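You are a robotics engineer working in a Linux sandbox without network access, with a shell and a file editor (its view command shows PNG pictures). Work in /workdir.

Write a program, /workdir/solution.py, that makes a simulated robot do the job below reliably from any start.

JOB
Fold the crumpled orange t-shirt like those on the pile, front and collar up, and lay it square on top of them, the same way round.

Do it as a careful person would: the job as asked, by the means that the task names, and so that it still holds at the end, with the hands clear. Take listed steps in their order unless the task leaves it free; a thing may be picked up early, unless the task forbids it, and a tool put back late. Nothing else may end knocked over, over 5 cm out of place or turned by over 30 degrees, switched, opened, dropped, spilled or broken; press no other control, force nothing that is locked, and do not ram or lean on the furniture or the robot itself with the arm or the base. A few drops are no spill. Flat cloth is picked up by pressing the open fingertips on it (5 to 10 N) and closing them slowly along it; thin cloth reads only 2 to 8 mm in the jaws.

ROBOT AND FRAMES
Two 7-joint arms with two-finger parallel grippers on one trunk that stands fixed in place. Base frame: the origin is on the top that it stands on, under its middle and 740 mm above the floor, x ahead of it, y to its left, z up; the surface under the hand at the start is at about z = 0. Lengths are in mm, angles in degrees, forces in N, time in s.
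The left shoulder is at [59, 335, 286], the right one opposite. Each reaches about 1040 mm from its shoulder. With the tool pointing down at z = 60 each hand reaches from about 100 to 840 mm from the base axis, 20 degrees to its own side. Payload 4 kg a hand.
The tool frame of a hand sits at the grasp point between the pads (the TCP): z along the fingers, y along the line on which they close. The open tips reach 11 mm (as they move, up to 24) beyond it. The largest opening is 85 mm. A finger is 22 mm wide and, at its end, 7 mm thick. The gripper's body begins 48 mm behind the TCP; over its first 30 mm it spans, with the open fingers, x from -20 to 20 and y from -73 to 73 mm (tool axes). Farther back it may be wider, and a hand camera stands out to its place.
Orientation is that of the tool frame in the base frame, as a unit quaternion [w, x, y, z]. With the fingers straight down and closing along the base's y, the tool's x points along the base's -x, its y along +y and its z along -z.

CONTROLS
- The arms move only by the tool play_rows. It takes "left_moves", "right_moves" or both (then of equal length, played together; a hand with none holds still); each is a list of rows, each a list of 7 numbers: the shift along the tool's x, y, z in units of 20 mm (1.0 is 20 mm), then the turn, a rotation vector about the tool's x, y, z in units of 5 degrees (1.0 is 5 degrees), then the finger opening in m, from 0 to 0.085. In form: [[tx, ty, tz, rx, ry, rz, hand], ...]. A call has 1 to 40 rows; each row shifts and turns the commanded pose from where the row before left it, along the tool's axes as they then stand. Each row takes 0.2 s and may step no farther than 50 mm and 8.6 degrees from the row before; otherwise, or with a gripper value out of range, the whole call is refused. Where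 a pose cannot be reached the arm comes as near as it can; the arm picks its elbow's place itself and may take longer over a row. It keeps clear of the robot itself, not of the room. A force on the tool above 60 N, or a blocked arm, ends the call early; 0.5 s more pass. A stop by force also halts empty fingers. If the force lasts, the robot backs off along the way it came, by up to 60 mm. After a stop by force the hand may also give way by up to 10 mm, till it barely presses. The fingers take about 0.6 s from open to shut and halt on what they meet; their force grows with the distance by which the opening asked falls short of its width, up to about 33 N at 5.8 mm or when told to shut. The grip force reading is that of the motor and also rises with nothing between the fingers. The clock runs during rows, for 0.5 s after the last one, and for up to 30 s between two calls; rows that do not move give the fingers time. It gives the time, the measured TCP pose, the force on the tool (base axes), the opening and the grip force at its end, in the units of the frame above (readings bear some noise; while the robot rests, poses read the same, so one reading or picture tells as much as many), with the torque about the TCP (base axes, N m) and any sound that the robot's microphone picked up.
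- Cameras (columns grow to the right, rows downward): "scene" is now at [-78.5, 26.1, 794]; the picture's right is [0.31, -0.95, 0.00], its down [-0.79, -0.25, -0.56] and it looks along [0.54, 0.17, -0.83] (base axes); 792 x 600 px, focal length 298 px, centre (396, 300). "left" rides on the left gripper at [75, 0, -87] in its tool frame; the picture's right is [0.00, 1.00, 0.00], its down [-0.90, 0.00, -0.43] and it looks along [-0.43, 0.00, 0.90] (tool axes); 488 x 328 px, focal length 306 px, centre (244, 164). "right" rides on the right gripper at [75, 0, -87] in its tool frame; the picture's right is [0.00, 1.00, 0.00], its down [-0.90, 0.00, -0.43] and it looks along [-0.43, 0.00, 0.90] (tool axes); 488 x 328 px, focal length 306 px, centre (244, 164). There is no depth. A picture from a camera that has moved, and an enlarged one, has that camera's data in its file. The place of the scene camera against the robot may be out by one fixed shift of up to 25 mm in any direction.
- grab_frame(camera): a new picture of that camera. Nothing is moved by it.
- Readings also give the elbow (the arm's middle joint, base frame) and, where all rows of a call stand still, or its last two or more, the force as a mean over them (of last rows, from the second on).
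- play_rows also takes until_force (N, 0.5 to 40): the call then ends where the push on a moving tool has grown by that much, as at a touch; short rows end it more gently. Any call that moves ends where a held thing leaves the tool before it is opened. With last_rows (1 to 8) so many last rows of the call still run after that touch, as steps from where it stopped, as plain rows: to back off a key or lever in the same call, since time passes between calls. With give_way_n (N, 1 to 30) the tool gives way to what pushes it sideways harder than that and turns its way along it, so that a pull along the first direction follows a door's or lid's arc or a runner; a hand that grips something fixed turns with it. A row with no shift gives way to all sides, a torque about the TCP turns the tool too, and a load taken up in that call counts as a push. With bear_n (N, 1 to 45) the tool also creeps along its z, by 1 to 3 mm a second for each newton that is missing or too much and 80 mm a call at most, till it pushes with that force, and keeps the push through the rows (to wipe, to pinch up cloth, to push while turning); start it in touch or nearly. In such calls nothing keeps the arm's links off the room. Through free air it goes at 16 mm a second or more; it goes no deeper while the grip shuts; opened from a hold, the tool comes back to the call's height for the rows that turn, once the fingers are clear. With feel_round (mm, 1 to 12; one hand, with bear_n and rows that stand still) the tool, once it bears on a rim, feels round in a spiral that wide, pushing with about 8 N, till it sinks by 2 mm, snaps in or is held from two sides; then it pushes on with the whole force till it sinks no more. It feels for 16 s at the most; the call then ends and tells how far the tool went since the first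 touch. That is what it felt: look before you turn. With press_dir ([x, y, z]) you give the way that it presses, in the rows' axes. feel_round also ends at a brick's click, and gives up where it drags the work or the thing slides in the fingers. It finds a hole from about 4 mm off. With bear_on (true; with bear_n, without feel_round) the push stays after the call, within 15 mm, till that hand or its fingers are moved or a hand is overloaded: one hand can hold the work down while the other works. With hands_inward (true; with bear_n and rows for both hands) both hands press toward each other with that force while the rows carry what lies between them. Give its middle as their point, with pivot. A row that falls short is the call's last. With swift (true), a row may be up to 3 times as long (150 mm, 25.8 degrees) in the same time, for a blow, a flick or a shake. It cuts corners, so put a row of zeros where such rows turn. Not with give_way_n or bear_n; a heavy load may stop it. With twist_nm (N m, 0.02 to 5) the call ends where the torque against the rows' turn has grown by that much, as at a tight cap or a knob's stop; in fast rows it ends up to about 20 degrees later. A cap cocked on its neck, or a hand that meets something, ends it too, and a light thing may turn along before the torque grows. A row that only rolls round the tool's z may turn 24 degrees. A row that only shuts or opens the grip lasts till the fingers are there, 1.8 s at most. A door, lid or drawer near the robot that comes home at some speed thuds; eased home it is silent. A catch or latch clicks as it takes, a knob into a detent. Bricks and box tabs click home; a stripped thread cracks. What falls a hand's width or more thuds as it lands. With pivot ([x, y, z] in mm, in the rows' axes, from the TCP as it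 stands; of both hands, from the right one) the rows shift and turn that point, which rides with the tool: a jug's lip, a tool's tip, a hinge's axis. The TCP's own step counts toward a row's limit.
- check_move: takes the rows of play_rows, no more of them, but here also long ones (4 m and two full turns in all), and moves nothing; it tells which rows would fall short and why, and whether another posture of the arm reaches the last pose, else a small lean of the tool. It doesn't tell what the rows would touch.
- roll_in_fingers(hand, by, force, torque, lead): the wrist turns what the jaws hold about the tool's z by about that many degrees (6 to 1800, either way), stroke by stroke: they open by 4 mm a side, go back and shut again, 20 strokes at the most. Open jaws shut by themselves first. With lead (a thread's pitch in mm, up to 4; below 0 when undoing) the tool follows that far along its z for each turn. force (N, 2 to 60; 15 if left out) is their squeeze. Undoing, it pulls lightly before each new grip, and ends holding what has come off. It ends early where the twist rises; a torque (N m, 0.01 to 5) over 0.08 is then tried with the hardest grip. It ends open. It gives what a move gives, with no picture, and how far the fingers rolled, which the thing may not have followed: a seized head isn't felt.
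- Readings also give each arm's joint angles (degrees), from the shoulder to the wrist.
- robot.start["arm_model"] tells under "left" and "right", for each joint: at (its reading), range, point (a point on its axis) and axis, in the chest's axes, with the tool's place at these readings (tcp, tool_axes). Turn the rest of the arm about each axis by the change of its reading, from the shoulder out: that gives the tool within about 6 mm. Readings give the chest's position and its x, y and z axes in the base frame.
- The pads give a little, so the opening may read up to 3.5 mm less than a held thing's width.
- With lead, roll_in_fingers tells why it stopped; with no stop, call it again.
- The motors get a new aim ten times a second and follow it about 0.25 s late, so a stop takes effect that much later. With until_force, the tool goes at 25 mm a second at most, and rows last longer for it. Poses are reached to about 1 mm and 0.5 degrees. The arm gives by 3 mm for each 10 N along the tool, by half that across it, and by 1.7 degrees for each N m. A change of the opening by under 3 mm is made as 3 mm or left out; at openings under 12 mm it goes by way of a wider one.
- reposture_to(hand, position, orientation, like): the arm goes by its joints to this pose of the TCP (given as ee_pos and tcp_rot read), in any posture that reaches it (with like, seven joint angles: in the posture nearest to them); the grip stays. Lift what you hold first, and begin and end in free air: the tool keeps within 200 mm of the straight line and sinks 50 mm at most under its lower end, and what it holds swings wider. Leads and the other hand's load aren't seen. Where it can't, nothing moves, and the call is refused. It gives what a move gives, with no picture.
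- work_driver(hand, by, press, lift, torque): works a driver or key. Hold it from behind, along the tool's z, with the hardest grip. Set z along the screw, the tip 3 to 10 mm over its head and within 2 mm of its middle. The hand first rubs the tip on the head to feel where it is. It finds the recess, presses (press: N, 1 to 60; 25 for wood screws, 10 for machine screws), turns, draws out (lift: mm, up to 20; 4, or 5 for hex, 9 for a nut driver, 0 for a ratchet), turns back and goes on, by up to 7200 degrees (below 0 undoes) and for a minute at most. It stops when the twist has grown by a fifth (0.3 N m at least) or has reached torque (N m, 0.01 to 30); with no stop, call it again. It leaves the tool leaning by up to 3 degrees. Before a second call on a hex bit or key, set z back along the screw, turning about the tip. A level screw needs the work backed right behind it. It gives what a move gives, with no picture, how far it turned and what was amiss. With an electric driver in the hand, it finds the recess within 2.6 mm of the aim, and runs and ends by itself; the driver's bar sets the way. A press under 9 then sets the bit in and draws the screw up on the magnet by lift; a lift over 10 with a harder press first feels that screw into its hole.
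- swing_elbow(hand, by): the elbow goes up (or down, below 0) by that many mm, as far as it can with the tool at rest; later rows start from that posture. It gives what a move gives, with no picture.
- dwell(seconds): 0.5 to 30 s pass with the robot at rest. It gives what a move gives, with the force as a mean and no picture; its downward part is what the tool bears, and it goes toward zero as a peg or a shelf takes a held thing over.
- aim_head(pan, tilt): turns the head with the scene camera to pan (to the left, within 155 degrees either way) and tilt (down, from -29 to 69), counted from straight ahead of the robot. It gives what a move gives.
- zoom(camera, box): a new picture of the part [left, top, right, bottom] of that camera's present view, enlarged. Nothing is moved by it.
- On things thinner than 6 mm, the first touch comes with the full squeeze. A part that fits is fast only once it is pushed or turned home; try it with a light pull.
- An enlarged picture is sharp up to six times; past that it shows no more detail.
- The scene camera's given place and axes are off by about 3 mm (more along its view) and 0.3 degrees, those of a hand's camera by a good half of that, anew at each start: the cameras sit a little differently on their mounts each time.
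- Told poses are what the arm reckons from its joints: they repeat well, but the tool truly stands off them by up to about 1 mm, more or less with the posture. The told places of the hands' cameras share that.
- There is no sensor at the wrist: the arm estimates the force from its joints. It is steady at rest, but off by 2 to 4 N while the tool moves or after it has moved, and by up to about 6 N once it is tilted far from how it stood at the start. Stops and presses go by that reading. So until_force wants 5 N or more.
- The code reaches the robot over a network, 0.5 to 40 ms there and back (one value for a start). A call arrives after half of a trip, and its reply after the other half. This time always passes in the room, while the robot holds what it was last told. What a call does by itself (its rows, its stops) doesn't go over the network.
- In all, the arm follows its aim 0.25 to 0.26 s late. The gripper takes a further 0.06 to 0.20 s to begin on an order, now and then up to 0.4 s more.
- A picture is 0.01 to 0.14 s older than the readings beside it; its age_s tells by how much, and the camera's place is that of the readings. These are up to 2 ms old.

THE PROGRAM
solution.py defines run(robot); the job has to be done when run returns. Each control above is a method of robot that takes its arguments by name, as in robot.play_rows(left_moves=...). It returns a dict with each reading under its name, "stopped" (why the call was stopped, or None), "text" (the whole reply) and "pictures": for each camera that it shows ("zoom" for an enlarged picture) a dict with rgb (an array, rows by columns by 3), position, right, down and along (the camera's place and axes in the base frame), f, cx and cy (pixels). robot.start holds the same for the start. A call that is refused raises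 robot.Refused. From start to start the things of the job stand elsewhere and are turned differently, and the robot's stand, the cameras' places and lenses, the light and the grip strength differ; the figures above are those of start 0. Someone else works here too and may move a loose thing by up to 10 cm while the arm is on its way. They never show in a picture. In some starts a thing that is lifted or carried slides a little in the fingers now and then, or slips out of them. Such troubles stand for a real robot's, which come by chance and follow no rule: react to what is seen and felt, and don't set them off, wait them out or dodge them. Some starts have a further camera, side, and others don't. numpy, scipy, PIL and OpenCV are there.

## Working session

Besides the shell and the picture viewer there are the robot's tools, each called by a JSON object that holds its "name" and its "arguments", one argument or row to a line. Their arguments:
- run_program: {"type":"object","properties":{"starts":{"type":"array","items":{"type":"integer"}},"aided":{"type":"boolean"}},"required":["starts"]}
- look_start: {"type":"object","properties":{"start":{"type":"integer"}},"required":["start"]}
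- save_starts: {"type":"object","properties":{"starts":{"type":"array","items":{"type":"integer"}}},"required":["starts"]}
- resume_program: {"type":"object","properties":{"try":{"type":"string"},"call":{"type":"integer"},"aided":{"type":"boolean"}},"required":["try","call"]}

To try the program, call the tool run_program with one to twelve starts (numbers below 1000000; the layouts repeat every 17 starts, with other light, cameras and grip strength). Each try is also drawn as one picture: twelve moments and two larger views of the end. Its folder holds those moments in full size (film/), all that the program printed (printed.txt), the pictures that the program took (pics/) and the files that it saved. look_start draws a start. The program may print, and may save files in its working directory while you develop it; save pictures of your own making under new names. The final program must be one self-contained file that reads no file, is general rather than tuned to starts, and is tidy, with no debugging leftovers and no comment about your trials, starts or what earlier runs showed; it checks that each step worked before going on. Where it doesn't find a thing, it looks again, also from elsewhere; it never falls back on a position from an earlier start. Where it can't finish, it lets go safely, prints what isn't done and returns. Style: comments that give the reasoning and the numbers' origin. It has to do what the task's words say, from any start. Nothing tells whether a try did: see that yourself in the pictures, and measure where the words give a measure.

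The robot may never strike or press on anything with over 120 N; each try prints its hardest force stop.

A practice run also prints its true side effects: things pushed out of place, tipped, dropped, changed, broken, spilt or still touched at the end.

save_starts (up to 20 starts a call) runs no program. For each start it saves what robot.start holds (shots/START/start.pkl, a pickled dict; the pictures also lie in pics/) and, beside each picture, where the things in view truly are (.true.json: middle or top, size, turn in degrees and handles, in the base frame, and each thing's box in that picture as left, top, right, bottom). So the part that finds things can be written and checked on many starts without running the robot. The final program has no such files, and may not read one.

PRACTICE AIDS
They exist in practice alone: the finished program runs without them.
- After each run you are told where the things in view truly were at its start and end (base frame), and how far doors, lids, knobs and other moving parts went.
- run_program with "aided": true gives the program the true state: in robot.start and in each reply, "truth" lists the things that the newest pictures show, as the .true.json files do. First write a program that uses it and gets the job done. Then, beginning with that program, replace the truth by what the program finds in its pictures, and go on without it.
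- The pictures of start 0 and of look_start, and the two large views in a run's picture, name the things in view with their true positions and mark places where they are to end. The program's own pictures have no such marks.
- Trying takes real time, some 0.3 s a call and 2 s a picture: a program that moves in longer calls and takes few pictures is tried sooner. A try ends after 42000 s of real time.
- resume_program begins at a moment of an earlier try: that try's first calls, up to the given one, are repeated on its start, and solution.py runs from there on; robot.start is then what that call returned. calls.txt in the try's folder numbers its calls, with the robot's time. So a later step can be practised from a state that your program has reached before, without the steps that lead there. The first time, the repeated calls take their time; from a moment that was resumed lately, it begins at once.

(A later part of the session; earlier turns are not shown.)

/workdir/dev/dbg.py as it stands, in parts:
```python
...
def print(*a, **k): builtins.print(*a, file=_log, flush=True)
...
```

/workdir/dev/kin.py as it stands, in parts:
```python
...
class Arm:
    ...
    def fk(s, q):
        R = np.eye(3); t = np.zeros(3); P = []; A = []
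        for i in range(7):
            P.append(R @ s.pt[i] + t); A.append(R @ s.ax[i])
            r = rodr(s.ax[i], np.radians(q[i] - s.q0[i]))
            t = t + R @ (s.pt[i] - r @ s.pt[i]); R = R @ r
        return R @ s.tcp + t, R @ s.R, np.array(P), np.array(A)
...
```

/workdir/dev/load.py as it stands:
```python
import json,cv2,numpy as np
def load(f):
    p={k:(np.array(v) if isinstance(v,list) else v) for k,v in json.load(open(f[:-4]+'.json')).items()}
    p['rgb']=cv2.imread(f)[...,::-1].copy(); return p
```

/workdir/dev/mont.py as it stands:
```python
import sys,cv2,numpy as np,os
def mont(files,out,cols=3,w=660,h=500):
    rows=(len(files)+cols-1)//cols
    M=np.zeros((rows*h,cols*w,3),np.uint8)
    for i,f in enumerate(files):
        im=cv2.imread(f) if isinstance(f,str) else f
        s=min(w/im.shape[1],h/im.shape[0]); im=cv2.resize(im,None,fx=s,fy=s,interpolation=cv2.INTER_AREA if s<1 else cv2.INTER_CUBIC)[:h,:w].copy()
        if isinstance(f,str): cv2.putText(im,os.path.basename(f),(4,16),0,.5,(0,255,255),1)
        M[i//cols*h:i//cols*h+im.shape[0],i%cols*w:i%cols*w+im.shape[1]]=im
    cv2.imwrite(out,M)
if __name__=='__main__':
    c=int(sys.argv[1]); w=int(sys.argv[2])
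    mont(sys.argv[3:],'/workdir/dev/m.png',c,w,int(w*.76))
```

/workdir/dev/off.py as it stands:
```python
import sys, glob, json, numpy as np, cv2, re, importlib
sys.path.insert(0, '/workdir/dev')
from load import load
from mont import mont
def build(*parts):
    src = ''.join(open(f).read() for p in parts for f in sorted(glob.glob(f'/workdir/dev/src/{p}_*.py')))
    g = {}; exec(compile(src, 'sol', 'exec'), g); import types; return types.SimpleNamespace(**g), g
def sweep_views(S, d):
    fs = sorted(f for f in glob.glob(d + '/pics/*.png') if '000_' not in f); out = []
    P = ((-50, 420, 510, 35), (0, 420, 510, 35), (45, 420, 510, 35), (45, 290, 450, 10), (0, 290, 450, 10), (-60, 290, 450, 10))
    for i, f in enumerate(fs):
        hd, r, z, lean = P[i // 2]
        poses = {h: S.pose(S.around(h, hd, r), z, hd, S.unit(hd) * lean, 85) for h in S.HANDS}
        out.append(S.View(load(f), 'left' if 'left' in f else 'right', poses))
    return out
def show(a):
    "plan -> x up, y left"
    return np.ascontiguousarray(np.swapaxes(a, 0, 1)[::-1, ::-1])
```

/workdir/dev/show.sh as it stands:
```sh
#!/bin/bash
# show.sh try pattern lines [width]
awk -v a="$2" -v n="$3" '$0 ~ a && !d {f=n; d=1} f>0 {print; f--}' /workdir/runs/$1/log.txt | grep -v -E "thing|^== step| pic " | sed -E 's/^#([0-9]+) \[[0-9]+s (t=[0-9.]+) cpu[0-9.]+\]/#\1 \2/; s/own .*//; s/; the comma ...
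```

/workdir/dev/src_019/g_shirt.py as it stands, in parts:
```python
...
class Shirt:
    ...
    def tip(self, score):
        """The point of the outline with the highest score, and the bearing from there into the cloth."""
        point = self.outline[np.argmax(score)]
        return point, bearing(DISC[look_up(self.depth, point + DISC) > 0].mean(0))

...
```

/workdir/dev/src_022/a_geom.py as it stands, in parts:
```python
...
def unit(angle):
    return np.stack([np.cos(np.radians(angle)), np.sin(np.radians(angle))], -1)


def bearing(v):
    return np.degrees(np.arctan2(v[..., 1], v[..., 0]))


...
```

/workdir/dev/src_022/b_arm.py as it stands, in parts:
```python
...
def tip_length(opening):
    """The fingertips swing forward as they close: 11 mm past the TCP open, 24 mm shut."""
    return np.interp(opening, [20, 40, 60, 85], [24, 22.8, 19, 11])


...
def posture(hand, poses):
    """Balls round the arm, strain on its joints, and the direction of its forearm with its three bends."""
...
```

View /workdir/dev/m.png

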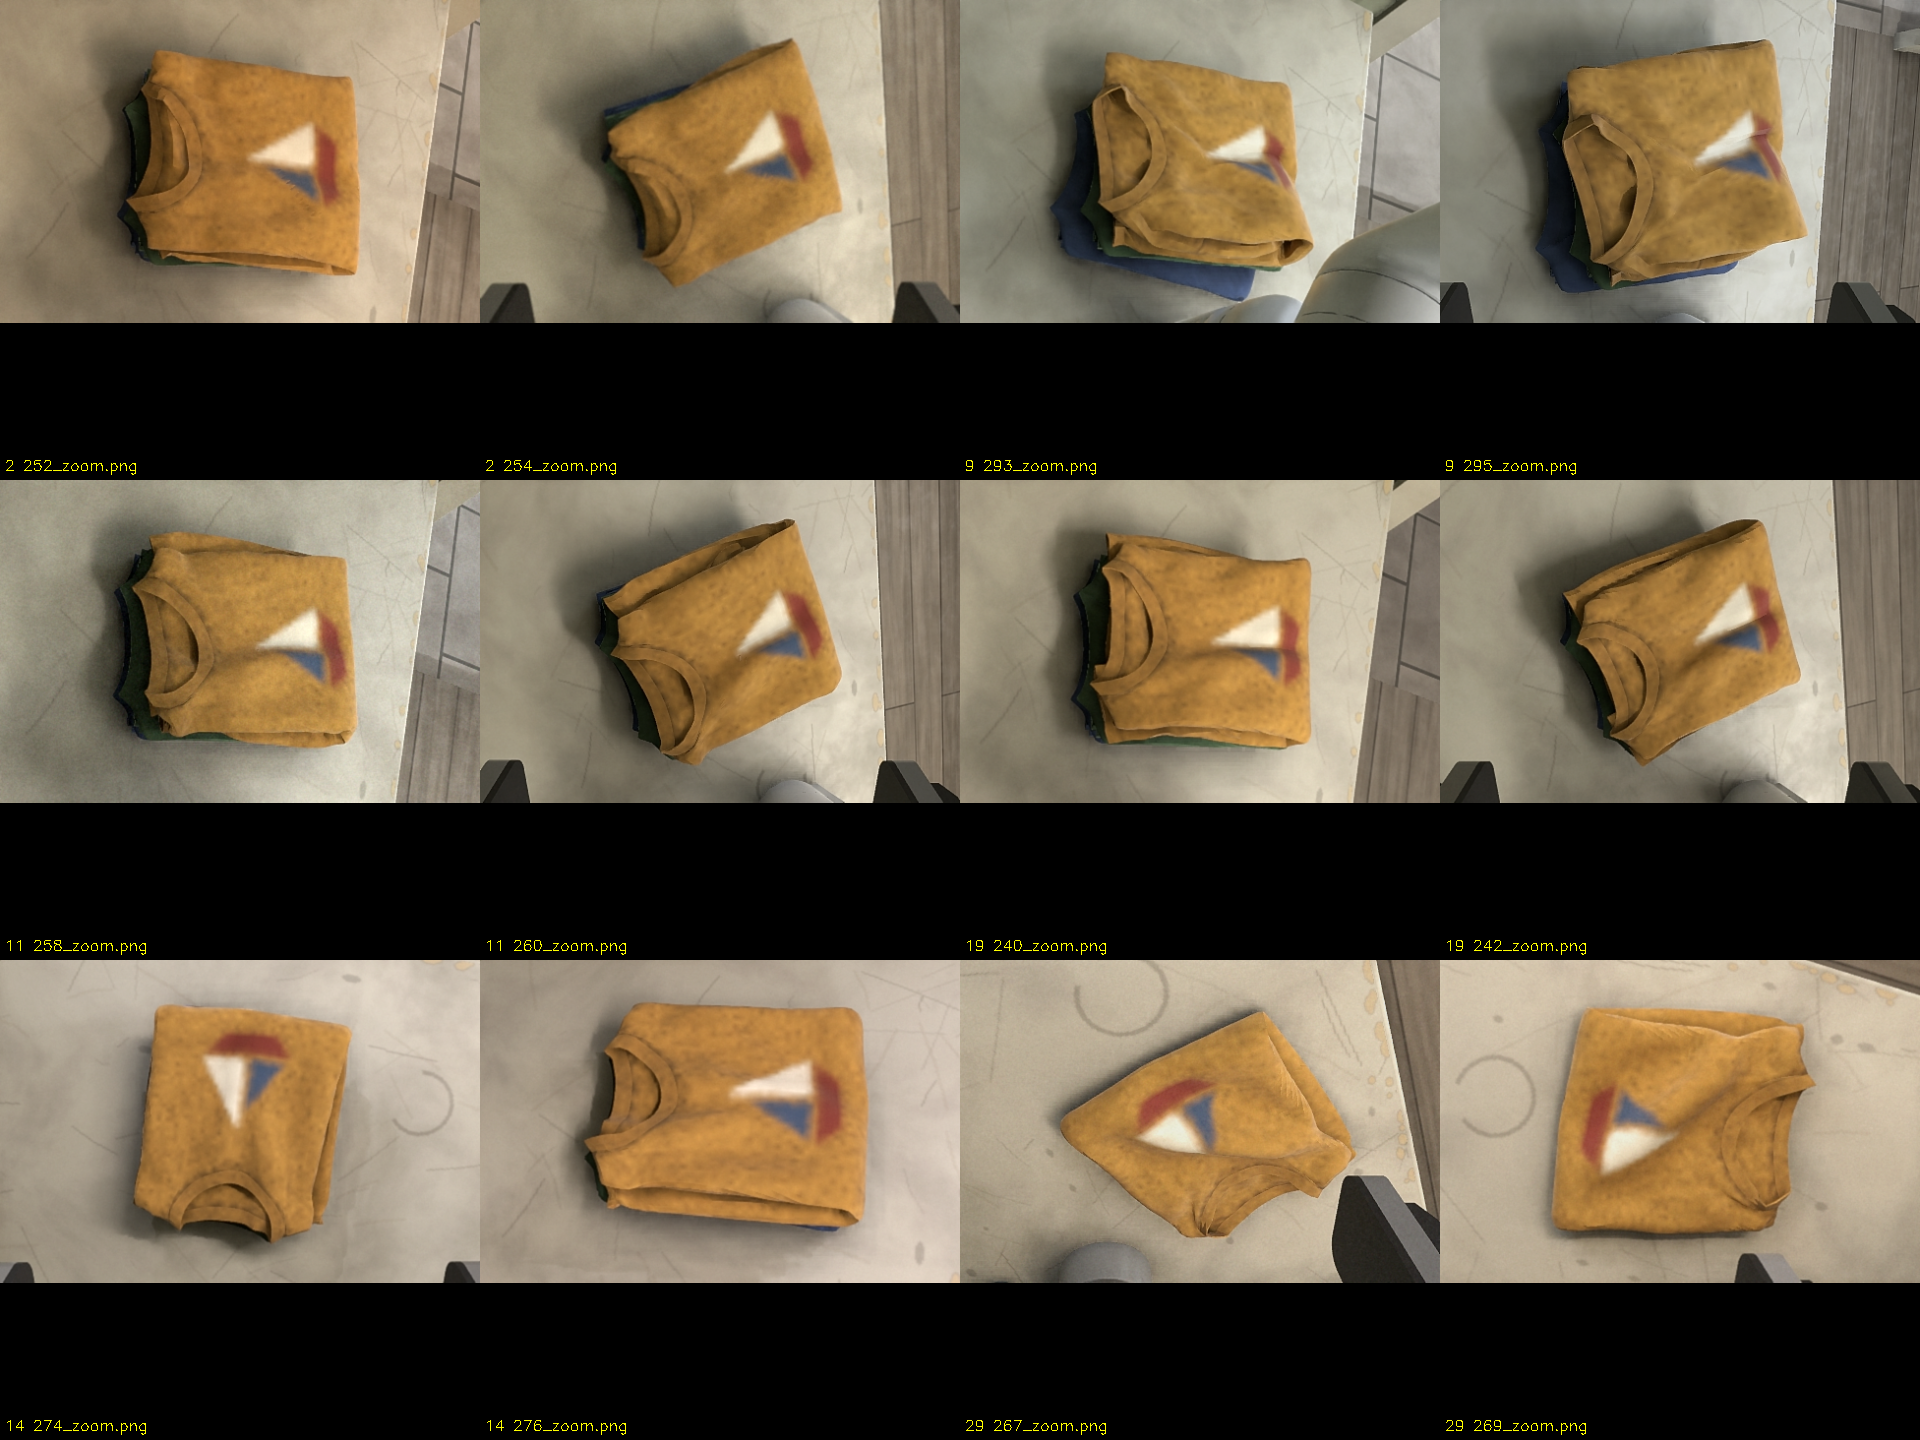

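```bash
cd /workdir/dev; for k in 21 29 1 9; do echo "=== $k"; grep -B5 -A4 "Trying again: a move" ../runs/022_start$k/log.txt | grep -v -E "thing|^== step| pic " | sed -E 's/^#([0-9]+) \[[0-9]+s (t=[0-9.]+) cpu[0-9.]+\]/#\1 \2/; s/own .*//; s/; the commanded pose.{0,40}\[([-0-9]+,[-0-9]+,[-0-9]+\] F)/ [\1/' | cut -c1-260; done; for k in 2 9 11 19 14 29; do grep -o "open [0-9.]* top [0-9.]*" ../runs/022_start$k/log.txt | uniq | tail -8 | tr '\n' ';'; echo; done
```

```text
=== 21
#195 t=459.3 look_at9  [469,310,341] F[1,1,-1] o85.1 g0 q[-5,18,-1,80,-8,88,-38] | [371,203,421] F[1,1,0] o85.1 g0 q[63,36,9,36,-6,95,2]
   squared [array([346., 166., -34.]), array([184., 423.]), np.float64(10.0)]
-- do ['tow'] t=459.3 rating 4.6
#197 t=462.8 approach12  [335,107,202] F[29,1,-9] o57.6 g0 q[-6,13,-20,125,-40,45,16] | [317,42,238] F[-28,2,13] o58.9 g3 q[23,21,-5,114,-56,54,16]
Trying again: a move ended early: a hand fell short
#198 t=463.5 let_go1  [335,108,202] F[29,1,-9] o57.6 g0 q[-6,13,-20,125,-39,46,16] | [317,42,238] F[-28,2,12] o58.9 g3 q[23,21,-5,114,-56,54,16]
#199 t=464.3 let_go1  [330,106,203] F[23,4,-11] o57.9 g0 q[-5,19,-19,119,-35,54,12] | [320,40,237] F[-22,-1,9] o58.9 g4 q[24,16,-6,119,-59,45,20]
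#200 t=465.9 straighten0  [336,107,202] F[12,1,-4] o58.9 g0 q[9,18,0,118,-40,59,17] | [327,40,236] F[-13,4,5] o57.9 g2 q[24,16,-6,119,-59,44,19]
=== 29
#217 t=486.9 lead17  [118,-39,47] F[2,0,0] o3.6 g12 q[85,38,3,109,0,43,-51] | [264,-123,49] F[0,0,0] o3.6 g12 q[28,33,-2,127,-25,33,-39]
#218 t=489.0 release7  [100,-70,118] F[1,0,0] o15.6 g0 q[87,33,3,100,0,57,-53] | [247,-153,119] F[2,0,1] o15.6 g0 q[27,20,1,129,-20,44,-42]
#219 t=491.6 look_at10  [286,8,226] F[-5,-1,3] o49.2 g1 q[34,10,1,121,-41,46,2] | [287,-58,259] F[6,-2,-3] o48.8 g0 q[0,12,-11,125,-53,62,-8]
#220 t=493.1 look_at9 stopped in row 4 (right hand): the arm was blocked (hand on the other arm) [336,56,280] F[-1,-3,0] o64.8 g0 q[29,10,6,108,-32,65,-7] | [337,-24,309] F[1,0,-1] o65.2 g0 q[1,-3,-26,122,-44,40,-37]
Trying again: a move ended early: stopped in row 4 (right hand): the arm was blocked (hand on the other arm); the commanded pose is now the measured one
#221 t=494.2 let_go1  [336,57,281] F[0,2,3] o85.2 g0 q[29,10,7,107,-31,66,-8] | [337,-25,308] F[1,-6,-3] o84.8 g0 q[1,-3,-26,122,-45,40,-34]
#222 t=495.2 let_go2  [336,56,279] F[1,-1,0] o84.8 g0 q[24,10,7,112,-40,64,3] | [339,-24,309] F[0,0,0] o85.2 g0 q[-2,3,-22,122,-55,50,-20]
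#223 t=497.9 look_at8  [436,164,341] F[0,-2,0] o84.8 g0 q[28,18,15,80,-12,90,-34] | [288,92,420] F[2,0,0] o85.2 g0 q[65,26,-12,55,21,103,-101]
=== 1
#217 t=464.3 look_at9  [480,94,339] F[2,0,-1] o85.2 g0 q[18,32,0,61,-18,100,10] | [294,88,421] F[0,0,1] o85.2 g0 q[66,19,-4,63,14,93,-53]
-- do ['heap'] t=464.3 rating 0.4
#220 t=467.9 approach17 stopped in row 13 (right hand): the arm was blocked (hand on the other arm) [343,-43,221] F[-1,-2,-1] o70.5 g0 q[31,37,-11,79,-19,80,24] | [376,-118,340] F[2,0,0] o85.2 g0 q[25,11,18,96,-33,83,-11]
Trying again: a move ended early: stopped in row 13 (right hand): the arm was blocked (hand on the other arm); the commanded pose is now the measured one
#221 t=468.8 let_go1  [348,-40,220] F[0,-1,1] o60.5 g0 q[31,35,-11,81,-18,78,24] | [376,-118,340] F[2,-1,-1] o85.2 g0 q[25,11,18,96,-32,83,-11]
#222 t=469.6 let_go1  [350,-40,218] F[2,0,0] o60.5 g0 q[28,41,-12,75,-20,85,25] | [376,-119,339] F[0,2,-1] o85.2 g0 q[20,11,19,101,-40,84,-2]
#223 t=472.3 look_at7  [476,86,340] F[0,-1,0] o84.8 g0 q[18,32,-2,61,-17,99,10] | [296,86,420] F[0,2,0] o85.2 g0 q[69,20,2,63,12,94,-51]
=== 9
#39 t=93.9 carry15  [409,330,261] F[0,1,1] o85.2 g0 q[25,8,29,107,-4,65,5] | [359,3,517] F[0,1,-1] o10.5 g32 q[-94,-27,-94,51,-38,112,-49]
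#40 t=97.7 lead16  [409,330,261] F[0,1,1] o85.2 g0 q[25,8,29,107,-4,65,5] | [442,-427,39] F[-1,5,12] o9.5 g30 q[-157,-54,-115,115,-63,57,-15]
#41 t=99.6 release7  [409,330,261] F[0,1,1] o85.2 g0 q[25,9,29,107,-4,65,5] | [447,-461,106] F[-1,1,0] o16.0 g2 q[-158,-49,-109,109,-53,64,-19]
#42 t=102.7 look_at12  [378,-94,484] F[0,0,1] o85.2 g0 q[66,18,10,57,8,87,-45] | [402,-330,341] F[-2,2,0] o85.2 g0 q[-140,-35,-91,86,-35,108,-88]
Trying again: a move ended early: a hand fell short
#43 t=103.4 let_go1  [379,-93,484] F[0,0,1] o85.2 g0 q[66,18,10,57,8,87,-45] | [403,-330,340] F[-2,1,0] o85.2 g0 q[-140,-35,-91,86,-35,108,-88]
#44 t=104.2 let_go1  [379,-93,484] F[0,0,1] o85.2 g0 q[66,18,10,57,8,87,-45] | [403,-330,340] F[-2,1,0] o85.2 g0 q[-140,-35,-91,86,-35,108,-88]
#45 t=110.8 straighten0  [379,-93,483] F[0,0,1] o85.2 g0 q[66,18,10,57,8,87,-45] | [402,-330,340] F[-1,1,0] o85.2 g0 q[-9,13,0,88,-10,91,-125]
open 0.61 top 36.0;open 0.74 top 29.0;open 0.94 top 34.0;open 0.74 top 34.0;open 0.53 top 33.0;open 0.51 top 33.0;open 0.26 top 39.0;open 0.26 top 78.0;
open 0.8 top 29.0;open 0.93 top 34.0;open 0.96 top 28.0;open 0.91 top 37.0;open 0.73 top 36.0;open 0.54 top 39.0;open 0.27 top 56.0;open 0.27 top 98.0;
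open 0.57 top 49.0;open 0.71 top 52.0;open 0.76 top 47.0;open 0.9 top 29.0;open 0.7 top 30.0;open 0.51 top 31.0;open 0.26 top 41.0;open 0.27 top 80.0;
open 0.36 top 44.0;open 0.6 top 50.0;open 0.71 top 24.0;open 0.93 top 32.0;open 0.71 top 35.0;open 0.52 top 35.0;open 0.27 top 42.0;open 0.27 top 87.0;
open 0.72 top 25.0;open 0.94 top 25.0;open 0.97 top 21.0;open 0.76 top 33.0;open 0.54 top 33.0;open 0.54 top 34.0;open 0.27 top 37.0;open 0.27 top 79.0;
open 0.84 top 30.0;open 0.68 top 23.0;open 0.93 top 26.0;open 0.94 top 32.0;open 0.73 top 32.0;open 0.54 top 41.0;open 0.54 top 40.0;open 0.27 top 45.0;
```

```bash
cd /workdir/dev; for k in 9 19; do echo "== $k"; grep -E "push|thing.*folded|find_pile|restore" ../runs/022_start$k/log.txt | sed -E 's/^#([0-9]+) \[[0-9]+s (t=[0-9.]+) cpu[0-9.]+\]/#\1 \2/; s/np.float64//g; s/array//g' | cut -c1-220; done; grep -h "^layout" ../runs/022_start{0,14,2,9}/log.txt | sed 's/array//g'; ./show.sh 022_start14 "do ..stack" 14 240; ./show.sh 022_start29 "do ..stack" 14 240
```

```text
== 9
   thing {'name': 'folded small t-shirt', 'centre': [79.0, -505.0, 31.0], 'size': [189.0, 229.0, 21.0], 'yaw': -89.0, 'tilt': 0, 'foot_top_z': [21.0, 42.0]}
   thing {'name': 'folded small t-shirt', 'centre': [78.0, -513.0, 10.0], 'size': [189.0, 229.0, 21.0], 'yaw': -91.0, 'tilt': 0, 'foot_top_z': [-2.0, 22.0]}
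   find_pile {'frame': ([  82., -506.,  -87.]), 'size': ([188., 228.]), 'top': (39.9909662808531), 'body': ([184., 216.])}
   find_pile {'frame': ([  78., -504.,  -90.]), 'size': ([190., 226.]), 'top': (39.9909662808531), 'body': ([186., 214.])}
#201 t=455.5 push4  [170,-86,262] F[0,0,1] o85.2 g0 q[73,19,-2,92,0,69,90] | [-75,-507,29] F[-1,1,-1] o85.2 g0 q[-140,47,2,116,-14,56,-25]
#202 t=459.9 push19  [170,-86,262] F[0,0,1] o85.2 g0 q[73,19,-2,92,0,69,90] | [144,-508,32] F[-9,-1,12] o84.0 g0 q[-124,46,-17,141,-40,26,-30]
#203 t=460.6 push1  [170,-86,262] F[0,0,1] o85.2 g0 q[73,19,-2,92,0,69,90] | [128,-504,27] F[-2,-1,2] o86.0 g1 q[-126,47,-14,140,-38,28,-28]
#204 t=461.6 push2  [170,-86,262] F[0,0,1] o85.2 g0 q[73,19,-2,92,0,69,90] | [124,-508,103] F[-2,-1,-1] o85.2 g0 q[-123,30,-10,138,-31,45,-39]
   thing {'name': 'folded small t-shirt', 'centre': [270.0, -482.0, 31.0], 'size': [189.0, 229.0, 21.0], 'yaw': -77.0, 'tilt': 0, 'foot_top_z': [21.0, 42.0]}
   thing {'name': 'folded small t-shirt', 'centre': [248.0, -475.0, 10.0], 'size': [189.0, 229.0, 21.0], 'yaw': -80.0, 'tilt': 0, 'foot_top_z': [-2.0, 22.0]}
   find_pile {'frame': ([ 271., -483.,  -75.]), 'size': ([188., 227.]), 'top': (39.9909662808531), 'body': ([184., 215.])}
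#239 t=529.4 push4  [172,-85,262] F[0,1,1] o85.2 g0 q[73,19,-2,92,1,69,-1] | [416,-446,26] F[-2,2,-2] o85.2 g0 q[-17,43,0,106,1,45,-148]
#240 t=533.6 push18  [172,-85,262] F[0,0,1] o85.2 g0 q[73,19,-2,92,1,69,-1] | [212,-501,27] F[3,3,5] o85.5 g1 q[-38,34,4,135,9,24,-133]
#241 t=534.3 push1  [172,-85,262] F[0,1,1] o85.2 g0 q[73,19,-2,92,1,69,-1] | [229,-495,24] F[-1,1,0] o85.2 g0 q[-35,34,4,134,8,25,-135]
#242 t=535.3 push2  [172,-85,262] F[0,1,1] o85.2 g0 q[73,19,-2,92,1,69,-1] | [231,-494,106] F[-1,0,-1] o85.2 g0 q[-36,20,2,130,7,42,-134]
   thing {'name': 'folded small t-shirt', 'centre': [84.0, -519.0, 31.0], 'size': [189.0, 229.0, 21.0], 'yaw': -81.0, 'tilt': 0, 'foot_top_z': [21.0, 42.0]}
   thing {'name': 'folded small t-shirt', 'centre': [101.0, -504.0, 10.0], 'size': [189.0, 229.0, 21.0], 'yaw': -91.0, 'tilt': 0, 'foot_top_z': [-2.0, 22.0]}
   restore_pile True
== 19
   thing {'name': 'folded small t-shirt', 'centre': [129.0, -555.0, 31.0], 'size': [189.0, 229.0, 21.0], 'yaw': -89.0, 'tilt': 0, 'foot_top_z': [21.0, 42.0]}
   thing {'name': 'folded small t-shirt', 'centre': [128.0, -563.0, 10.0], 'size': [189.0, 229.0, 21.0], 'yaw': -91.0, 'tilt': 0, 'foot_top_z': [-2.0, 22.0]}
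   find_pile {'frame': ([ 129., -553.,  -89.]), 'size': ([190., 226.]), 'top': (41.07597765463212), 'body': ([186., 214.])}
   find_pile {'frame': ([ 128., -552.,  -90.]), 'size': ([190., 230.]), 'top': (41.07597765463212), 'body': ([186., 218.])}
#162 t=377.6 push4  [171,-86,260] F[0,-1,2] o85.2 g0 q[72,19,-4,92,1,68,89] | [-23,-554,31] F[-1,0,0] o85.2 g0 q[-117,36,0,128,-8,34,125]
#163 t=380.5 push12  [171,-86,260] F[0,-1,2] o85.2 g0 q[72,19,-4,92,1,68,89] | [118,-554,33] F[-4,-1,4] o85.2 g0 q[-98,35,-8,134,-18,26,108]
#164 t=381.4 push2  [171,-86,260] F[0,-1,2] o85.2 g0 q[72,19,-4,92,1,68,89] | [97,-554,30] F[0,-1,0] o85.2 g0 q[-101,35,-7,134,-16,27,111]
#165 t=382.4 push2  [171,-86,260] F[0,-1,2] o85.2 g0 q[72,19,-4,92,1,68,89] | [97,-555,106] F[0,-1,0] o85.2 g0 q[-100,22,-5,131,-14,43,106]
   thing {'name': 'folded small t-shirt', 'centre': [247.0, -537.0, 31.0], 'size': [189.0, 229.0, 21.0], 'yaw': -79.0, 'tilt': 0, 'foot_top_z': [21.0, 42.0]}
   thing {'name': 'folded small t-shirt', 'centre': [240.0, -536.0, 10.0], 'size': [189.0, 229.0, 21.0], 'yaw': -81.0, 'tilt': 0, 'foot_top_z': [-2.0, 22.0]}
   find_pile {'frame': ([ 244., -543.,  -79.]), 'size': ([193., 225.]), 'top': (41.07597765463212), 'body': ([189., 213.])}
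#195 t=429.1 push4  [171,-85,262] F[1,2,0] o85.2 g0 q[77,19,3,92,-1,69,1] | [393,-516,19] F[-1,2,0] o85.2 g0 q[-19,48,1,99,14,55,21]
#196 t=432.1 push12  [171,-85,262] F[0,2,0] o85.2 g0 q[77,19,3,92,-1,69,1] | [259,-541,22] F[3,0,6] o86.4 g2 q[-26,41,5,121,20,38,24]
#197 t=433.0 push2  [171,-85,262] F[1,2,0] o85.2 g0 q[77,19,3,92,-1,69,1] | [277,-536,18] F[-1,1,0] o85.2 g0 q[-25,42,4,118,19,40,23]
#198 t=433.9 push2  [171,-85,262] F[0,2,0] o85.2 g0 q[77,19,3,92,-1,69,1] | [279,-537,105] F[0,0,0] o85.2 g0 q[-27,30,3,116,17,54,28]
   thing {'name': 'folded small t-shirt', 'centre': [134.0, -560.0, 31.0], 'size': [189.0, 229.0, 21.0], 'yaw': -78.0, 'tilt': 0, 'foot_top_z': [21.0, 42.0]}
   thing {'name': 'folded small t-shirt', 'centre': [142.0, -559.0, 10.0], 'size': [189.0, 229.0, 21.0], 'yaw': -78.0, 'tilt': 0, 'foot_top_z': [-2.0, 22.0]}
   restore_pile True
layout {'shift': ([0., 0.]), 'side': 1, 'flat': ([259.,  26., 324.]), 'drags': {'left': ([336., 565., 194.]), 'right': ([189.,  19., 306.])}, 'spread': ([175., 306., 250.]), 'spread_side': -1, 'planned_cramp': np.float64(3.2905144975991547)}
layout {'shift': ([0., 0.]), 'side': 1, 'flat': ([231.,  19., 326.]), 'drags': {'left': ([280., 530., 200.]), 'right': ([154., -16., 306.])}, 'spread': ([175., 299., 240.]), 'spread_side': -1, 'planned_cramp': np.float64(4.379401024616744)}
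layout {'shift': ([  0., 120.]), 'side': -1, 'flat': ([420., 110., 166.]), 'drags': {'left': ([406.,  89., 184.]), 'right': ([ 476., -464.,    6.])}, 'spread': ([ 196., -156.,  286.]), 'spread_side': -1, 'planned_cramp': np.float64(0.0179434884339571)}
layout {'shift': ([  0., 200.]), 'side': -1, 'flat': ([385., 145., 164.]), 'drags': {'left': ([406.,  96., 184.]), 'right': ([ 441., -429.,   10.])}, 'spread': ([ 161., -121.,  284.]), 'spread_side': -1, 'planned_cramp': np.float64(0.2552277147769928)}
-- do ['stack'] t=466.4 rating 12.6
#215 t=470.7 approach13  [430,331,311] F[-1,0,1] o85.2 g0 q[-11,2,-11,104,0,63,0] | [428,-329,310] F[0,1,0] o85.2 g0 q[-5,2,-5,105,0,63,0]
#216 t=474.4 approach11  [322,46,207] F[2,2,3] o67.2 g0 q[33,20,-26,105,18,60,-50] | [325,-200,207] F[1,1,2] o67.2 g0 q[-8,16,-21,114,-13,64,74]
#217 t=476.4 straighten0  [322,47,207] F[0,0,2] o67.2 g0 q[52,18,-1,106,9,58,-40] | [325,-200,207] F[1,1,2] o67.2 g0 q[-8,16,-21,114,-13,64,74]
#218 t=479.4 approach10  [81,-76,120] F[1,-1,3] o50.4 g0 q[82,34,-10,100,8,57,-64] | [214,-160,117] F[2,1,1] o50.4 g0 q[-24,32,-45,136,-15,36,143]
#219 t=482.1 straighten0  [81,-76,120] F[1,-1,2] o50.4 g0 q[82,34,-10,100,8,57,-64] | [214,-160,117] F[-1,1,1] o50.4 g0 q[9,24,0,137,-39,47,173]
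   aim left [ 98. -48.   4. 328.   1.  10.  51.] moved 4
   aim right [ 220. -130.    4.  148.  -22.   25.   51.] moved 0
#222 t=483.5 pinch4  [83,-73,26] F[-2,2,9] o50.8 g2 q[82,43,-8,104,11,43,-65] | [214,-160,27] F[1,2,8] o50.8 g1 q[-8,45,-23,139,-37,20,174]
#223 t=485.2 pinch6  [96,-55,31] F[-3,-2,12] o12.0 g5 q[81,41,-8,108,11,41,-64] | [229,-140,28] F[-2,2,4] o11.2 g1 q[-8,46,-29,136,-26,20,158]
#224 t=486.8 shut1  [97,-54,31] F[-3,-1,14] o8.0 g17 q[81,41,-8,108,11,41,-64] | [229,-139,28] F[0,1,3] o4.8 g23 q[-9,46,-30,136,-26,19,158]
#225 t=490.0 lead12  [155,39,246] F[-1,0,1] o6.8 g14 q[65,12,-12,106,6,73,-47] | [294,-45,242] F[0,2,1] o4.4 g23 q[6,34,-26,96,-24,80,126]
-- do ['stack'] t=502.5 rating 6.6
#233 t=505.8 approach9  [367,143,340] F[1,0,0] o68.8 g0 q[26,13,-18,88,14,88,-62] | [282,-66,383] F[-1,-1,0] o69.1 g0 q[37,8,-5,85,-9,93,-76]
#234 t=508.1 approach9  [111,-64,119] F[0,1,1] o50.9 g0 q[62,37,-33,101,24,60,-75] | [247,-147,117] F[0,0,0] o51.1 g0 q[12,19,-6,135,-34,39,-20]
#235 t=511.0 straighten0  [110,-64,119] F[0,0,1] o50.9 g0 q[84,32,-1,102,4,56,-56] | [247,-146,118] F[-1,-1,0] o51.1 g0 q[12,19,-6,135,-34,39,-20]
   aim left [126. -36.   4. 329.   1.  10.  51.] moved 3
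   aim right [ 256. -115.    4.  329.  -14.   19.   51.] moved 3
#238 t=512.3 pinch4  [113,-62,26] F[1,1,7] o51.1 g1 q[83,42,-1,106,4,41,-56] | [247,-144,27] F[0,0,6] o51.1 g0 q[6,38,-16,138,-47,18,-4]
#239 t=514.0 pinch6  [125,-44,30] F[-2,-4,8] o12.8 g6 q[82,40,0,110,4,39,-55] | [262,-124,29] F[0,-2,1] o12.8 g2 q[10,38,-14,135,-47,20,-7]
#240 t=515.5 shut1  [125,-42,31] F[-1,-3,10] o6.8 g25 q[82,40,0,110,5,39,-55] | [262,-123,29] F[0,-1,5] o6.0 g25 q[10,38,-14,135,-47,20,-7]
#241 t=518.4 lead12  [180,52,244] F[2,0,-1] o5.2 g38 q[79,10,3,110,11,70,-50] | [319,-26,248] F[0,-1,-1] o6.0 g25 q[48,21,15,95,-21,75,-57]
#242 t=523.0 carry19  [782,462,290] F[-1,-2,0] o5.2 g39 q[-22,51,-18,36,0,74,138] | [677,331,278] F[3,1,0] o6.0 g25 q[56,58,28,42,-39,34,-116]
#243 t=526.1 lead13  [662,579,85] F[0,-1,2] o5.2 g39 q[-36,58,-16,56,0,65,140] | [550,448,79] F[2,-1,0] o6.0 g25 q[67,74,27,40,-39,24,-123]
```

```bash
cd /workdir/dev; cat kin.py why.py; cat > gaps.py <<'E'
from off import *
from kin import Arm
import pickle
S, g = build('[a-i]'); np.set_printoptions(precision=0, suppress=True, linewidth=250)
def state(k, line):
    st = pickle.load(open(f'/workdir/shots/{k}/start.pkl', 'rb')); out = {}
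    for h, m in zip(S.HANDS, re.findall(r'\[(-?\d+,-?\d+,-?\d+)\] F\[.*?\] o([\d.]+) g\d+ q\[(.*?)\]', line)):
        out[h] = (Arm(st, h), np.array(eval(m[2]), float), np.array(eval(m[0]), float), float(m[1]))
    return out
if __name__ == '__main__':
  for k, n in ((21, 197), (29, 219), (29, 220), (1, 220)):
    line = [l for l in open(f'../runs/022_start{k}/log.txt') if l.startswith(f'#{n} ')][0]; B = {}
    for h, (A, q, p, o) in state(k, line).items():
        r = A.fk(q); tcp, R, P = r[0], r[1], r[2]
        x, z = R[:, 0], R[:, 2]; level = x + x[2] / (1 - z[2]) * (z - [0, 0, 1]); tip = p + S.tip_length(o) * z
        pose = S.pose(tip[:2], tip[2], S.bearing(level), S.unit(S.bearing(z)) * np.degrees(np.arccos(-z[2])), o)
        b = S.posture(h, pose)[0]; B[h] = np.r_[b, [p + s * (o / 2 + 8) * R[:, 1] for s in (1, -1)]]; print(k, n, h, pose, 'elbow off', P[3] - b[2], 'wrist', b[5])
    rad = np.r_[S.BALLS, 18, 18]; G = np.linalg.norm(B['left'][:, None] - B['right'], axis=-1) - rad[:, None] - rad
    print('   ', [(tuple(int(v) for v in np.unravel_index(i, G.shape)), round(G.flat[i])) for i in np.argsort(G.ravel())[:6]])
E
python3 gaps.py; ./show.sh 022_start9 "do ..heap" 10 240
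```

```text
import numpy as np
from scipy.spatial.transform import Rotation as Rot
def rodr(a, t):
    K = np.array([[0, -a[2], a[1]], [a[2], 0, -a[0]], [-a[1], a[0], 0]])
    return np.eye(3) + np.sin(t) * K + (1 - np.cos(t)) * K @ K
class Arm:
    def __init__(s, start, h):
        m = start['arm_model'][h]; c = np.array(start['chest position'])
        s.q0 = np.array(m['at']); s.lim = np.array(m['range'])
        s.pt = np.array(m['point']) + c; s.ax = np.array(m['axis']); s.ax /= np.linalg.norm(s.ax, axis=1)[:, None]
        s.tcp = np.array(m['tcp']) + c; s.R = np.array(m['tool_axes']).T
    def fk(s, q):
        R = np.eye(3); t = np.zeros(3); P = []; A = []
        for i in range(7):
            P.append(R @ s.pt[i] + t); A.append(R @ s.ax[i])
            r = rodr(s.ax[i], np.radians(q[i] - s.q0[i]))
            t = t + R @ (s.pt[i] - r @ s.pt[i]); R = R @ r
        return R @ s.tcp + t, R @ s.R, np.array(P), np.array(A)
    def ik(s, p, Q, q, it=60, pull=0.3):
        q = np.array(q, float)
        for k in range(it):
            x, R, P, A = s.fk(q)
            e = np.r_[(p - x) / 300, Rot.from_matrix(Q @ R.T).as_rotvec()]
            J = np.vstack([np.cross(A, x - P).T / 300, A.T])
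            Ji = J.T @ np.linalg.inv(J @ J.T + 1e-3 * np.eye(6))
            g = np.zeros(7); g[2] = -np.radians(q[2]) * pull
            d = Ji @ e + (np.eye(7) - Ji @ J) @ g * (k < it - 10)
            d *= min(1, .3 / (np.abs(d).max() + 1e-9))
            q = np.clip(q + np.degrees(d), s.lim[:, 0], s.lim[:, 1])
        x, R, P, A = s.fk(q)
        return q, np.linalg.norm(p - x), np.degrees(Rot.from_matrix(Q @ R.T).magnitude()), P
import numpy as np
def why(S, tracks, walls):
    out = []
    B = {h: S.strain_of(h, np.atleast_2d(t), walls) for h, t in tracks.items()}
    for h, t in tracks.items():
        t = np.atleast_2d(t); i = B[h][1].argmax(); p = t[i]
        balls, s0, (fore, bends) = S.posture(h, p); x, y, z = S.tool_axes(p); line = balls[5] - S.SHOULDER[h]
        roll = np.degrees(np.arctan2(fore @ y, fore @ x))
        wall = min([(off - balls[:, :2] @ n - S.BALLS - S.STRAY).min() for n, off in walls] + [999])
        out.append(f"{h} row {i}/{len(t)} {p} strain {B[h][1][i]:.1f} (joints {s0:.1f}) reach {S.length(line):.0f} radius {S.length(line[:2]):.0f} bends {bends} roll {roll:.0f} up {z[2]-fore[2]:.2f} wall {wall:.0f}")
    if len(tracks) == 2:
        c = S.crowding(B['left'][0], B['right'][0]); out.append(f'crowd {c.max():.1f} at {c.argmax()}')
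    return '\n      '.join(out)
21 197 left [334.  97. 185.   0.  -3. -32.  58.] elbow off [ 9. 32. -2.] wrist [348. 270. 465.]
21 197 right [312.  55. 224.   5. -15.  42.  59.] elbow off [  9. -13.  -2.] wrist [ 390. -162.  459.]
    [((9, 14), -6), ((13, 14), 10), ((9, 10), 22), ((13, 13), 29), ((8, 14), 34), ((13, 10), 43)]
29 219 left [284.  -2. 208.  -7.  -7. -29.  49.] elbow off [ 1.  5. -0.] wrist [322. 158. 495.]
29 219 right [283. -43. 245. -31. -13.  46.  49.] elbow off [  7. -20.  -2.] wrist [ 349. -277.  469.]
    [((9, 14), 1), ((13, 14), 7), ((13, 13), 25), ((9, 10), 30), ((8, 14), 39), ((13, 10), 47)]
29 220 left [333.  48. 265.  -2. -10. -26.  65.] elbow off [-5. -0.  0.] wrist [389. 190. 555.]
29 220 right [340. -14. 295. -39.  12.  36.  65.] elbow off [-3.  6. -0.] wrist [ 275. -204.  553.]
    [((9, 14), 2), ((13, 14), 10), ((9, 10), 26), ((13, 13), 36), ((8, 14), 45), ((13, 10), 46)]
1 220 left [336. -46. 207. -59. -27. -10.  70.] elbow off [21. 24. -3.] wrist [485.   9. 491.]
1 220 right [ 374. -113.  331.  -11.  -11.   28.   85.] elbow off [ 1. 16. -1.] wrist [ 432. -264.  608.]
    [((7, 14), -1), ((11, 14), 13), ((8, 14), 16), ((7, 10), 28), ((11, 13), 31), ((6, 10), 37)]
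-- do ['heap'] t=73.0 rating 0.4
#34 t=77.2 approach13  [426,132,302] F[0,1,2] o85.2 g0 q[32,20,18,85,-16,84,16] | [151,-52,193] F[-1,1,-1] o72.8 g0 q[-62,-40,-90,115,-41,82,90]
#35 t=80.9 approach13  [409,330,261] F[0,1,1] o85.2 g0 q[25,8,29,107,-4,65,5] | [146,-29,126] F[0,1,-1] o59.5 g0 q[-63,-42,-98,125,-53,67,-6]
#36 t=85.6 feel23 stopped in row 21 (right hand): the force on the tool changed by as much as was asked [409,330,261] F[0,1,1] o85.2 g0 q[25,8,29,107,-4,65,5] | [146,-29,33] F[0,1,4] o60.0 g0 q[-76,-46,-121,130,-67,50,4]
#37 t=88.9 pinch7  [409,330,261] F[0,1,1] o85.2 g0 q[25,8,29,107,-4,65,5] | [146,-30,37] F[-2,-1,7] o15.5 g11 q[-76,-46,-121,130,-66,51,3]
#38 t=90.3 shut1  [409,330,261] F[0,1,1] o85.2 g0 q[25,8,29,107,-4,65,5] | [146,-30,37] F[-2,-1,10] o11.5 g34 q[-76,-46,-121,130,-66,51,4]
#39 t=93.9 carry15  [409,330,261] F[0,1,1] o85.2 g0 q[25,8,29,107,-4,65,5] | [359,3,517] F[0,1,-1] o10.5 g32 q[-94,-27,-94,51,-38,112,-49]
#40 t=97.7 lead16  [409,330,261] F[0,1,1] o85.2 g0 q[25,8,29,107,-4,65,5] | [442,-427,39] F[-1,5,12] o9.5 g30 q[-157,-54,-115,115,-63,57,-15]
#41 t=99.6 release7  [409,330,261] F[0,1,1] o85.2 g0 q[25,9,29,107,-4,65,5] | [447,-461,106] F[-1,1,0] o16.0 g2 q[-158,-49,-109,109,-53,64,-19]
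```

```bash
cd /workdir/dev; sed -n 1,60p ../runs/022_start9/log.txt | grep -v -E "thing| pic " | sed -E 's/^#([0-9]+) \[[0-9]+s (t=[0-9.]+) cpu[0-9.]+\]/#\1 \2/' | cut -c1-220 | tail -28; cat drift.py; python3 drift.py 022 | tail -40
```

```text
#25 t=45.9 height_at2  [235,27,261] F[0,0,2] o85.2 g0 q[44,10,-19,105,3,66,-4] | [76,-525,157] F[0,2,0] o20.0 g0 q[-83,16,5,126,-2,60,-1]
   height_at 40.0
#26 t=49.7 look_at12  [268,-111,344] F[0,1,2] o85.2 g0 q[34,16,-22,88,-17,64,16] | [152,-510,254] F[1,2,0] o53.5 g0 q[-77,10,-17,112,2,84,65]
#27 t=52.5 look_at11  [274,-245,417] F[-1,2,4] o85.2 g0 q[32,25,-29,77,-33,56,28] | [214,-465,341] F[-1,2,0] o85.2 g0 q[-65,5,-34,101,7,99,123]
#28 t=54.4 straighten0  [275,-245,417] F[-1,1,4] o85.2 g0 q[48,22,-2,77,-47,62,36] | [214,-465,341] F[-1,2,0] o85.2 g0 q[-65,5,-34,101,7,99,123]
   find_pile {'frame': array([  82., -506.,  -87.]), 'size': array([188., 228.]), 'top': np.float64(39.9909662808531), 'body': array([184., 216.])}
layout {'shift': array([  0., 200.]), 'side': -1, 'flat': array([385., 145., 164.]), 'drags': {'left': array([406.,  96., 184.]), 'right': array([ 441., -429.,   10.])}, 'spread': array([ 161., -121.,  284.]), 'spread_si
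pile {'frame': array([  82., -506.,  -87.]), 'size': array([188., 228.]), 'top': np.float64(39.9909662808531), 'body': array([184., 216.])}
#30 t=66.6 look_at10  [314,-136,367] F[-2,1,5] o85.2 g0 q[34,26,-1,81,-50,81,40] | [274,-219,292] F[-1,1,0] o84.8 g0 q[-52,2,-66,111,-9,79,151]
#31 t=70.4 straighten0  [313,-136,367] F[-2,1,5] o85.2 g0 q[34,27,-1,81,-50,81,40] | [274,-220,292] F[0,1,0] o85.2 g0 q[-38,0,-51,111,-10,79,152]
#32 t=73.0 look_at10  [322,-71,340] F[0,0,3] o85.2 g0 q[44,24,5,76,-27,85,21] | [154,-74,260] F[0,0,-2] o85.2 g0 q[-73,-20,-117,105,-18,85,168]
   hem None
-- do ['heap'] t=73.0 rating 0.4
#34 t=77.2 approach13  [426,132,302] F[0,1,2] o85.2 g0 q[32,20,18,85,-16,84,16] | [151,-52,193] F[-1,1,-1] o72.8 g0 q[-62,-40,-90,115,-41,82,90]
#35 t=80.9 approach13  [409,330,261] F[0,1,1] o85.2 g0 q[25,8,29,107,-4,65,5] | [146,-29,126] F[0,1,-1] o59.5 g0 q[-63,-42,-98,125,-53,67,-6]
#36 t=85.6 feel23 stopped in row 21 (right hand): the force on the tool changed by as much as was asked; the commanded pose now lies on th [409,330,261] F[0,1,1] o85.2 g0 q[25,8,29,107,-4,65,5] | [146,-29,33] F[0,1,4] o6
#37 t=88.9 pinch7  [409,330,261] F[0,1,1] o85.2 g0 q[25,8,29,107,-4,65,5] | [146,-30,37] F[-2,-1,7] o15.5 g11 q[-76,-46,-121,130,-66,51,3]
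#38 t=90.3 shut1  [409,330,261] F[0,1,1] o85.2 g0 q[25,8,29,107,-4,65,5] | [146,-30,37] F[-2,-1,10] o11.5 g34 q[-76,-46,-121,130,-66,51,4]
#39 t=93.9 carry15  [409,330,261] F[0,1,1] o85.2 g0 q[25,8,29,107,-4,65,5] | [359,3,517] F[0,1,-1] o10.5 g32 q[-94,-27,-94,51,-38,112,-49]
#40 t=97.7 lead16  [409,330,261] F[0,1,1] o85.2 g0 q[25,8,29,107,-4,65,5] | [442,-427,39] F[-1,5,12] o9.5 g30 q[-157,-54,-115,115,-63,57,-15]
#41 t=99.6 release7  [409,330,261] F[0,1,1] o85.2 g0 q[25,9,29,107,-4,65,5] | [447,-461,106] F[-1,1,0] o16.0 g2 q[-158,-49,-109,109,-53,64,-19]
#42 t=102.7 look_at12  [378,-94,484] F[0,0,1] o85.2 g0 q[66,18,10,57,8,87,-45] | [402,-330,341] F[-2,2,0] o85.2 g0 q[-140,-35,-91,86,-35,108,-88]
Trying again: a move ended early: a hand fell short
#43 t=103.4 let_go1  [379,-93,484] F[0,0,1] o85.2 g0 q[66,18,10,57,8,87,-45] | [403,-330,340] F[-2,1,0] o85.2 g0 q[-140,-35,-91,86,-35,108,-88]
#44 t=104.2 let_go1  [379,-93,484] F[0,0,1] o85.2 g0 q[66,18,10,57,8,87,-45] | [403,-330,340] F[-2,1,0] o85.2 g0 q[-140,-35,-91,86,-35,108,-88]
#45 t=110.8 straighten0  [379,-93,483] F[0,0,1] o85.2 g0 q[66,18,10,57,8,87,-45] | [402,-330,340] F[-1,1,0] o85.2 g0 q[-9,13,0,88,-10,91,-125]
#46 t=111.5 look_at1  [356,-129,500] F[1,0,1] o85.2 g0 q[70,21,10,50,10,91,-48] | [402,-330,340] F[0,1,0] o85.2 g0 q[-9,13,0,88,-9,92,-125]
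   hem None
import re,glob,sys,collections,numpy as np
D=collections.defaultdict(list)
for f in sorted(glob.glob(f'/workdir/runs/{sys.argv[1]}_start*/log.txt')):
    name='survey'
    for l in open(f):
        m=re.match(r"-- do \['(\w+)",l)
        if m: name=m[1]
        m=re.match(r'#(\d+) \[.*?\] ([a-z_]+)',l)
        q=[eval(x) for x in re.findall(r' q(\[.*?\])',l)]
        if m and len(q)==2 and m[2] in('pinch','carry','lead','approach'):
            for h in (0,1): D[(name,m[2])].append((abs(q[h][2]),f.split('start')[1][:-8],m[1],h))
for k,v in sorted(D.items()):
    v.sort(reverse=True); print(k,len(v),'median',v[len(v)//2][0],'worst',v[:4])
('half', 'approach') 50 median 7 worst [(36, '2', '173', 1), (35, '29', '206', 0), (35, '19', '160', 1), (35, '11', '178', 1)]
('half', 'lead') 18 median 3 worst [(19, '21', '226', 1), (19, '14', '202', 1), (14, '6', '205', 0), (11, '21', '226', 0)]
('half', 'pinch') 80 median 4 worst [(18, '14', '198', 1), (18, '14', '197', 1), (16, '1', '186', 1), (16, '0', '182', 1)]
('heap', 'approach') 44 median 11 worst [(98, '9', '35', 1), (90, '9', '34', 1), (50, '19', '38', 1), (36, '11', '31', 0)]
('heap', 'carry') 34 median 7 worst [(94, '9', '39', 1), (35, '1', '230', 1), (32, '2', '35', 0), (30, '0', '209', 1)]
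('heap', 'lead') 34 median 16 worst [(115, '9', '40', 1), (35, '3', '196', 0), (35, '1', '231', 1), (33, '5', '193', 0)]
('heap', 'pinch') 36 median 4 worst [(121, '9', '37', 1), (35, '1', '228', 1), (32, '2', '33', 0), (30, '0', '207', 1)]
('hem', 'approach') 54 median 12 worst [(34, '29', '133', 0), (32, '5', '102', 1), (32, '3', '93', 0), (31, '5', '87', 1)]
('hem', 'carry') 40 median 14 worst [(46, '3', '102', 0), (45, '29', '144', 0), (43, '6', '113', 0), (43, '5', '109', 0)]
('hem', 'lead') 40 median 11 worst [(21, '5', '110', 1), (20, '6', '96', 1), (20, '21', '160', 1), (20, '14', '125', 1)]
('hem', 'pinch') 80 median 2 worst [(16, '21', '80', 0), (15, '21', '79', 0), (13, '29', '138', 1), (12, '3', '98', 1)]
('side', 'approach') 84 median 11 worst [(44, '11', '144', 1), (35, '19', '123', 1), (32, '21', '168', 0), (32, '14', '133', 0)]
('side', 'lead') 48 median 6 worst [(26, '21', '192', 0), (24, '9', '155', 0), (24, '3', '135', 0), (24, '11', '135', 0)]
('side', 'pinch') 96 median 4 worst [(17, '2', '110', 0), (16, '2', '109', 0), (13, '14', '155', 1), (13, '14', '154', 1)]
('spread', 'approach') 86 median 12 worst [(42, '3', '56', 1), (42, '21', '59', 1), (42, '1', '63', 1), (39, '0', '95', 0)]
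('spread', 'carry') 70 median 7 worst [(32, '14', '87', 1), (27, '9', '72', 0), (27, '29', '106', 0), (24, '5', '237', 1)]
('spread', 'lead') 70 median 4 worst [(21, '29', '108', 0), (17, '11', '105', 1), (15, '5', '239', 1), (12, '6', '65', 0)]
('spread', 'pinch') 140 median 2 worst [(15, '14', '80', 0), (15, '0', '67', 1), (15, '0', '66', 1), (14, '9', '83', 0)]
('stack', 'approach') 34 median 14 worst [(48, '2', '181', 1), (45, '14', '218', 1), (33, '29', '234', 0), (32, '2', '183', 0)]
('stack', 'carry') 12 median 22 worst [(37, '19', '177', 1), (35, '14', '226', 0), (28, '29', '242', 1), (26, '14', '226', 1)]
('stack', 'lead') 24 median 16 worst [(65, '9', '220', 0), (38, '14', '227', 1), (29, '2', '190', 0), (28, '9', '222', 0)]
('stack', 'pinch') 24 median 5 worst [(29, '14', '223', 1), (23, '14', '222', 1), (19, '2', '188', 1), (18, '2', '187', 1)]
('survey', 'approach') 24 median 22 worst [(32, '9', '22', 1), (24, '19', '22', 1), (24, '11', '22', 1), (23, '5', '24', 0)]
('tip', 'approach') 44 median 20 worst [(50, '5', '199', 1), (45, '19', '49', 1), (34, '9', '49', 0), (31, '2', '41', 0)]
('tip', 'carry') 34 median 10 worst [(34, '9', '57', 0), (26, '1', '58', 1), (26, '1', '242', 0), (25, '6', '230', 0)]
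('tip', 'lead') 34 median 11 worst [(34, '9', '58', 0), (26, '1', '59', 1), (25, '21', '55', 1), (25, '0', '59', 1)]
('tip', 'pinch') 68 median 2 worst [(34, '9', '53', 0), (34, '9', '52', 0), (26, '1', '56', 1), (26, '1', '55', 1)]
('tow', 'approach') 34 median 11 worst [(42, '29', '186', 0), (36, '21', '203', 1), (27, '14', '164', 1), (24, '3', '141', 0)]
('tow', 'lead') 16 median 7 worst [(17, '6', '166', 1), (17, '5', '160', 1), (16, '14', '173', 0), (14, '21', '214', 0)]
('tow', 'pinch') 32 median 6 worst [(12, '6', '160', 1), (12, '5', '154', 1), (11, '6', '159', 1), (11, '5', '153', 1)]
('turn', 'approach') 2 median 9 worst [(18, '9', '115', 1), (9, '9', '115', 0)]
('turn', 'carry') 2 median 4 worst [(32, '9', '121', 1), (4, '9', '121', 0)]
('turn', 'lead') 2 median 14 worst [(16, '9', '123', 1), (14, '9', '123', 0)]
('turn', 'pinch') 4 median 3 worst [(12, '9', '119', 1), (12, '9', '118', 1), (3, '9', '118', 0), (2, '9', '119', 0)]
```

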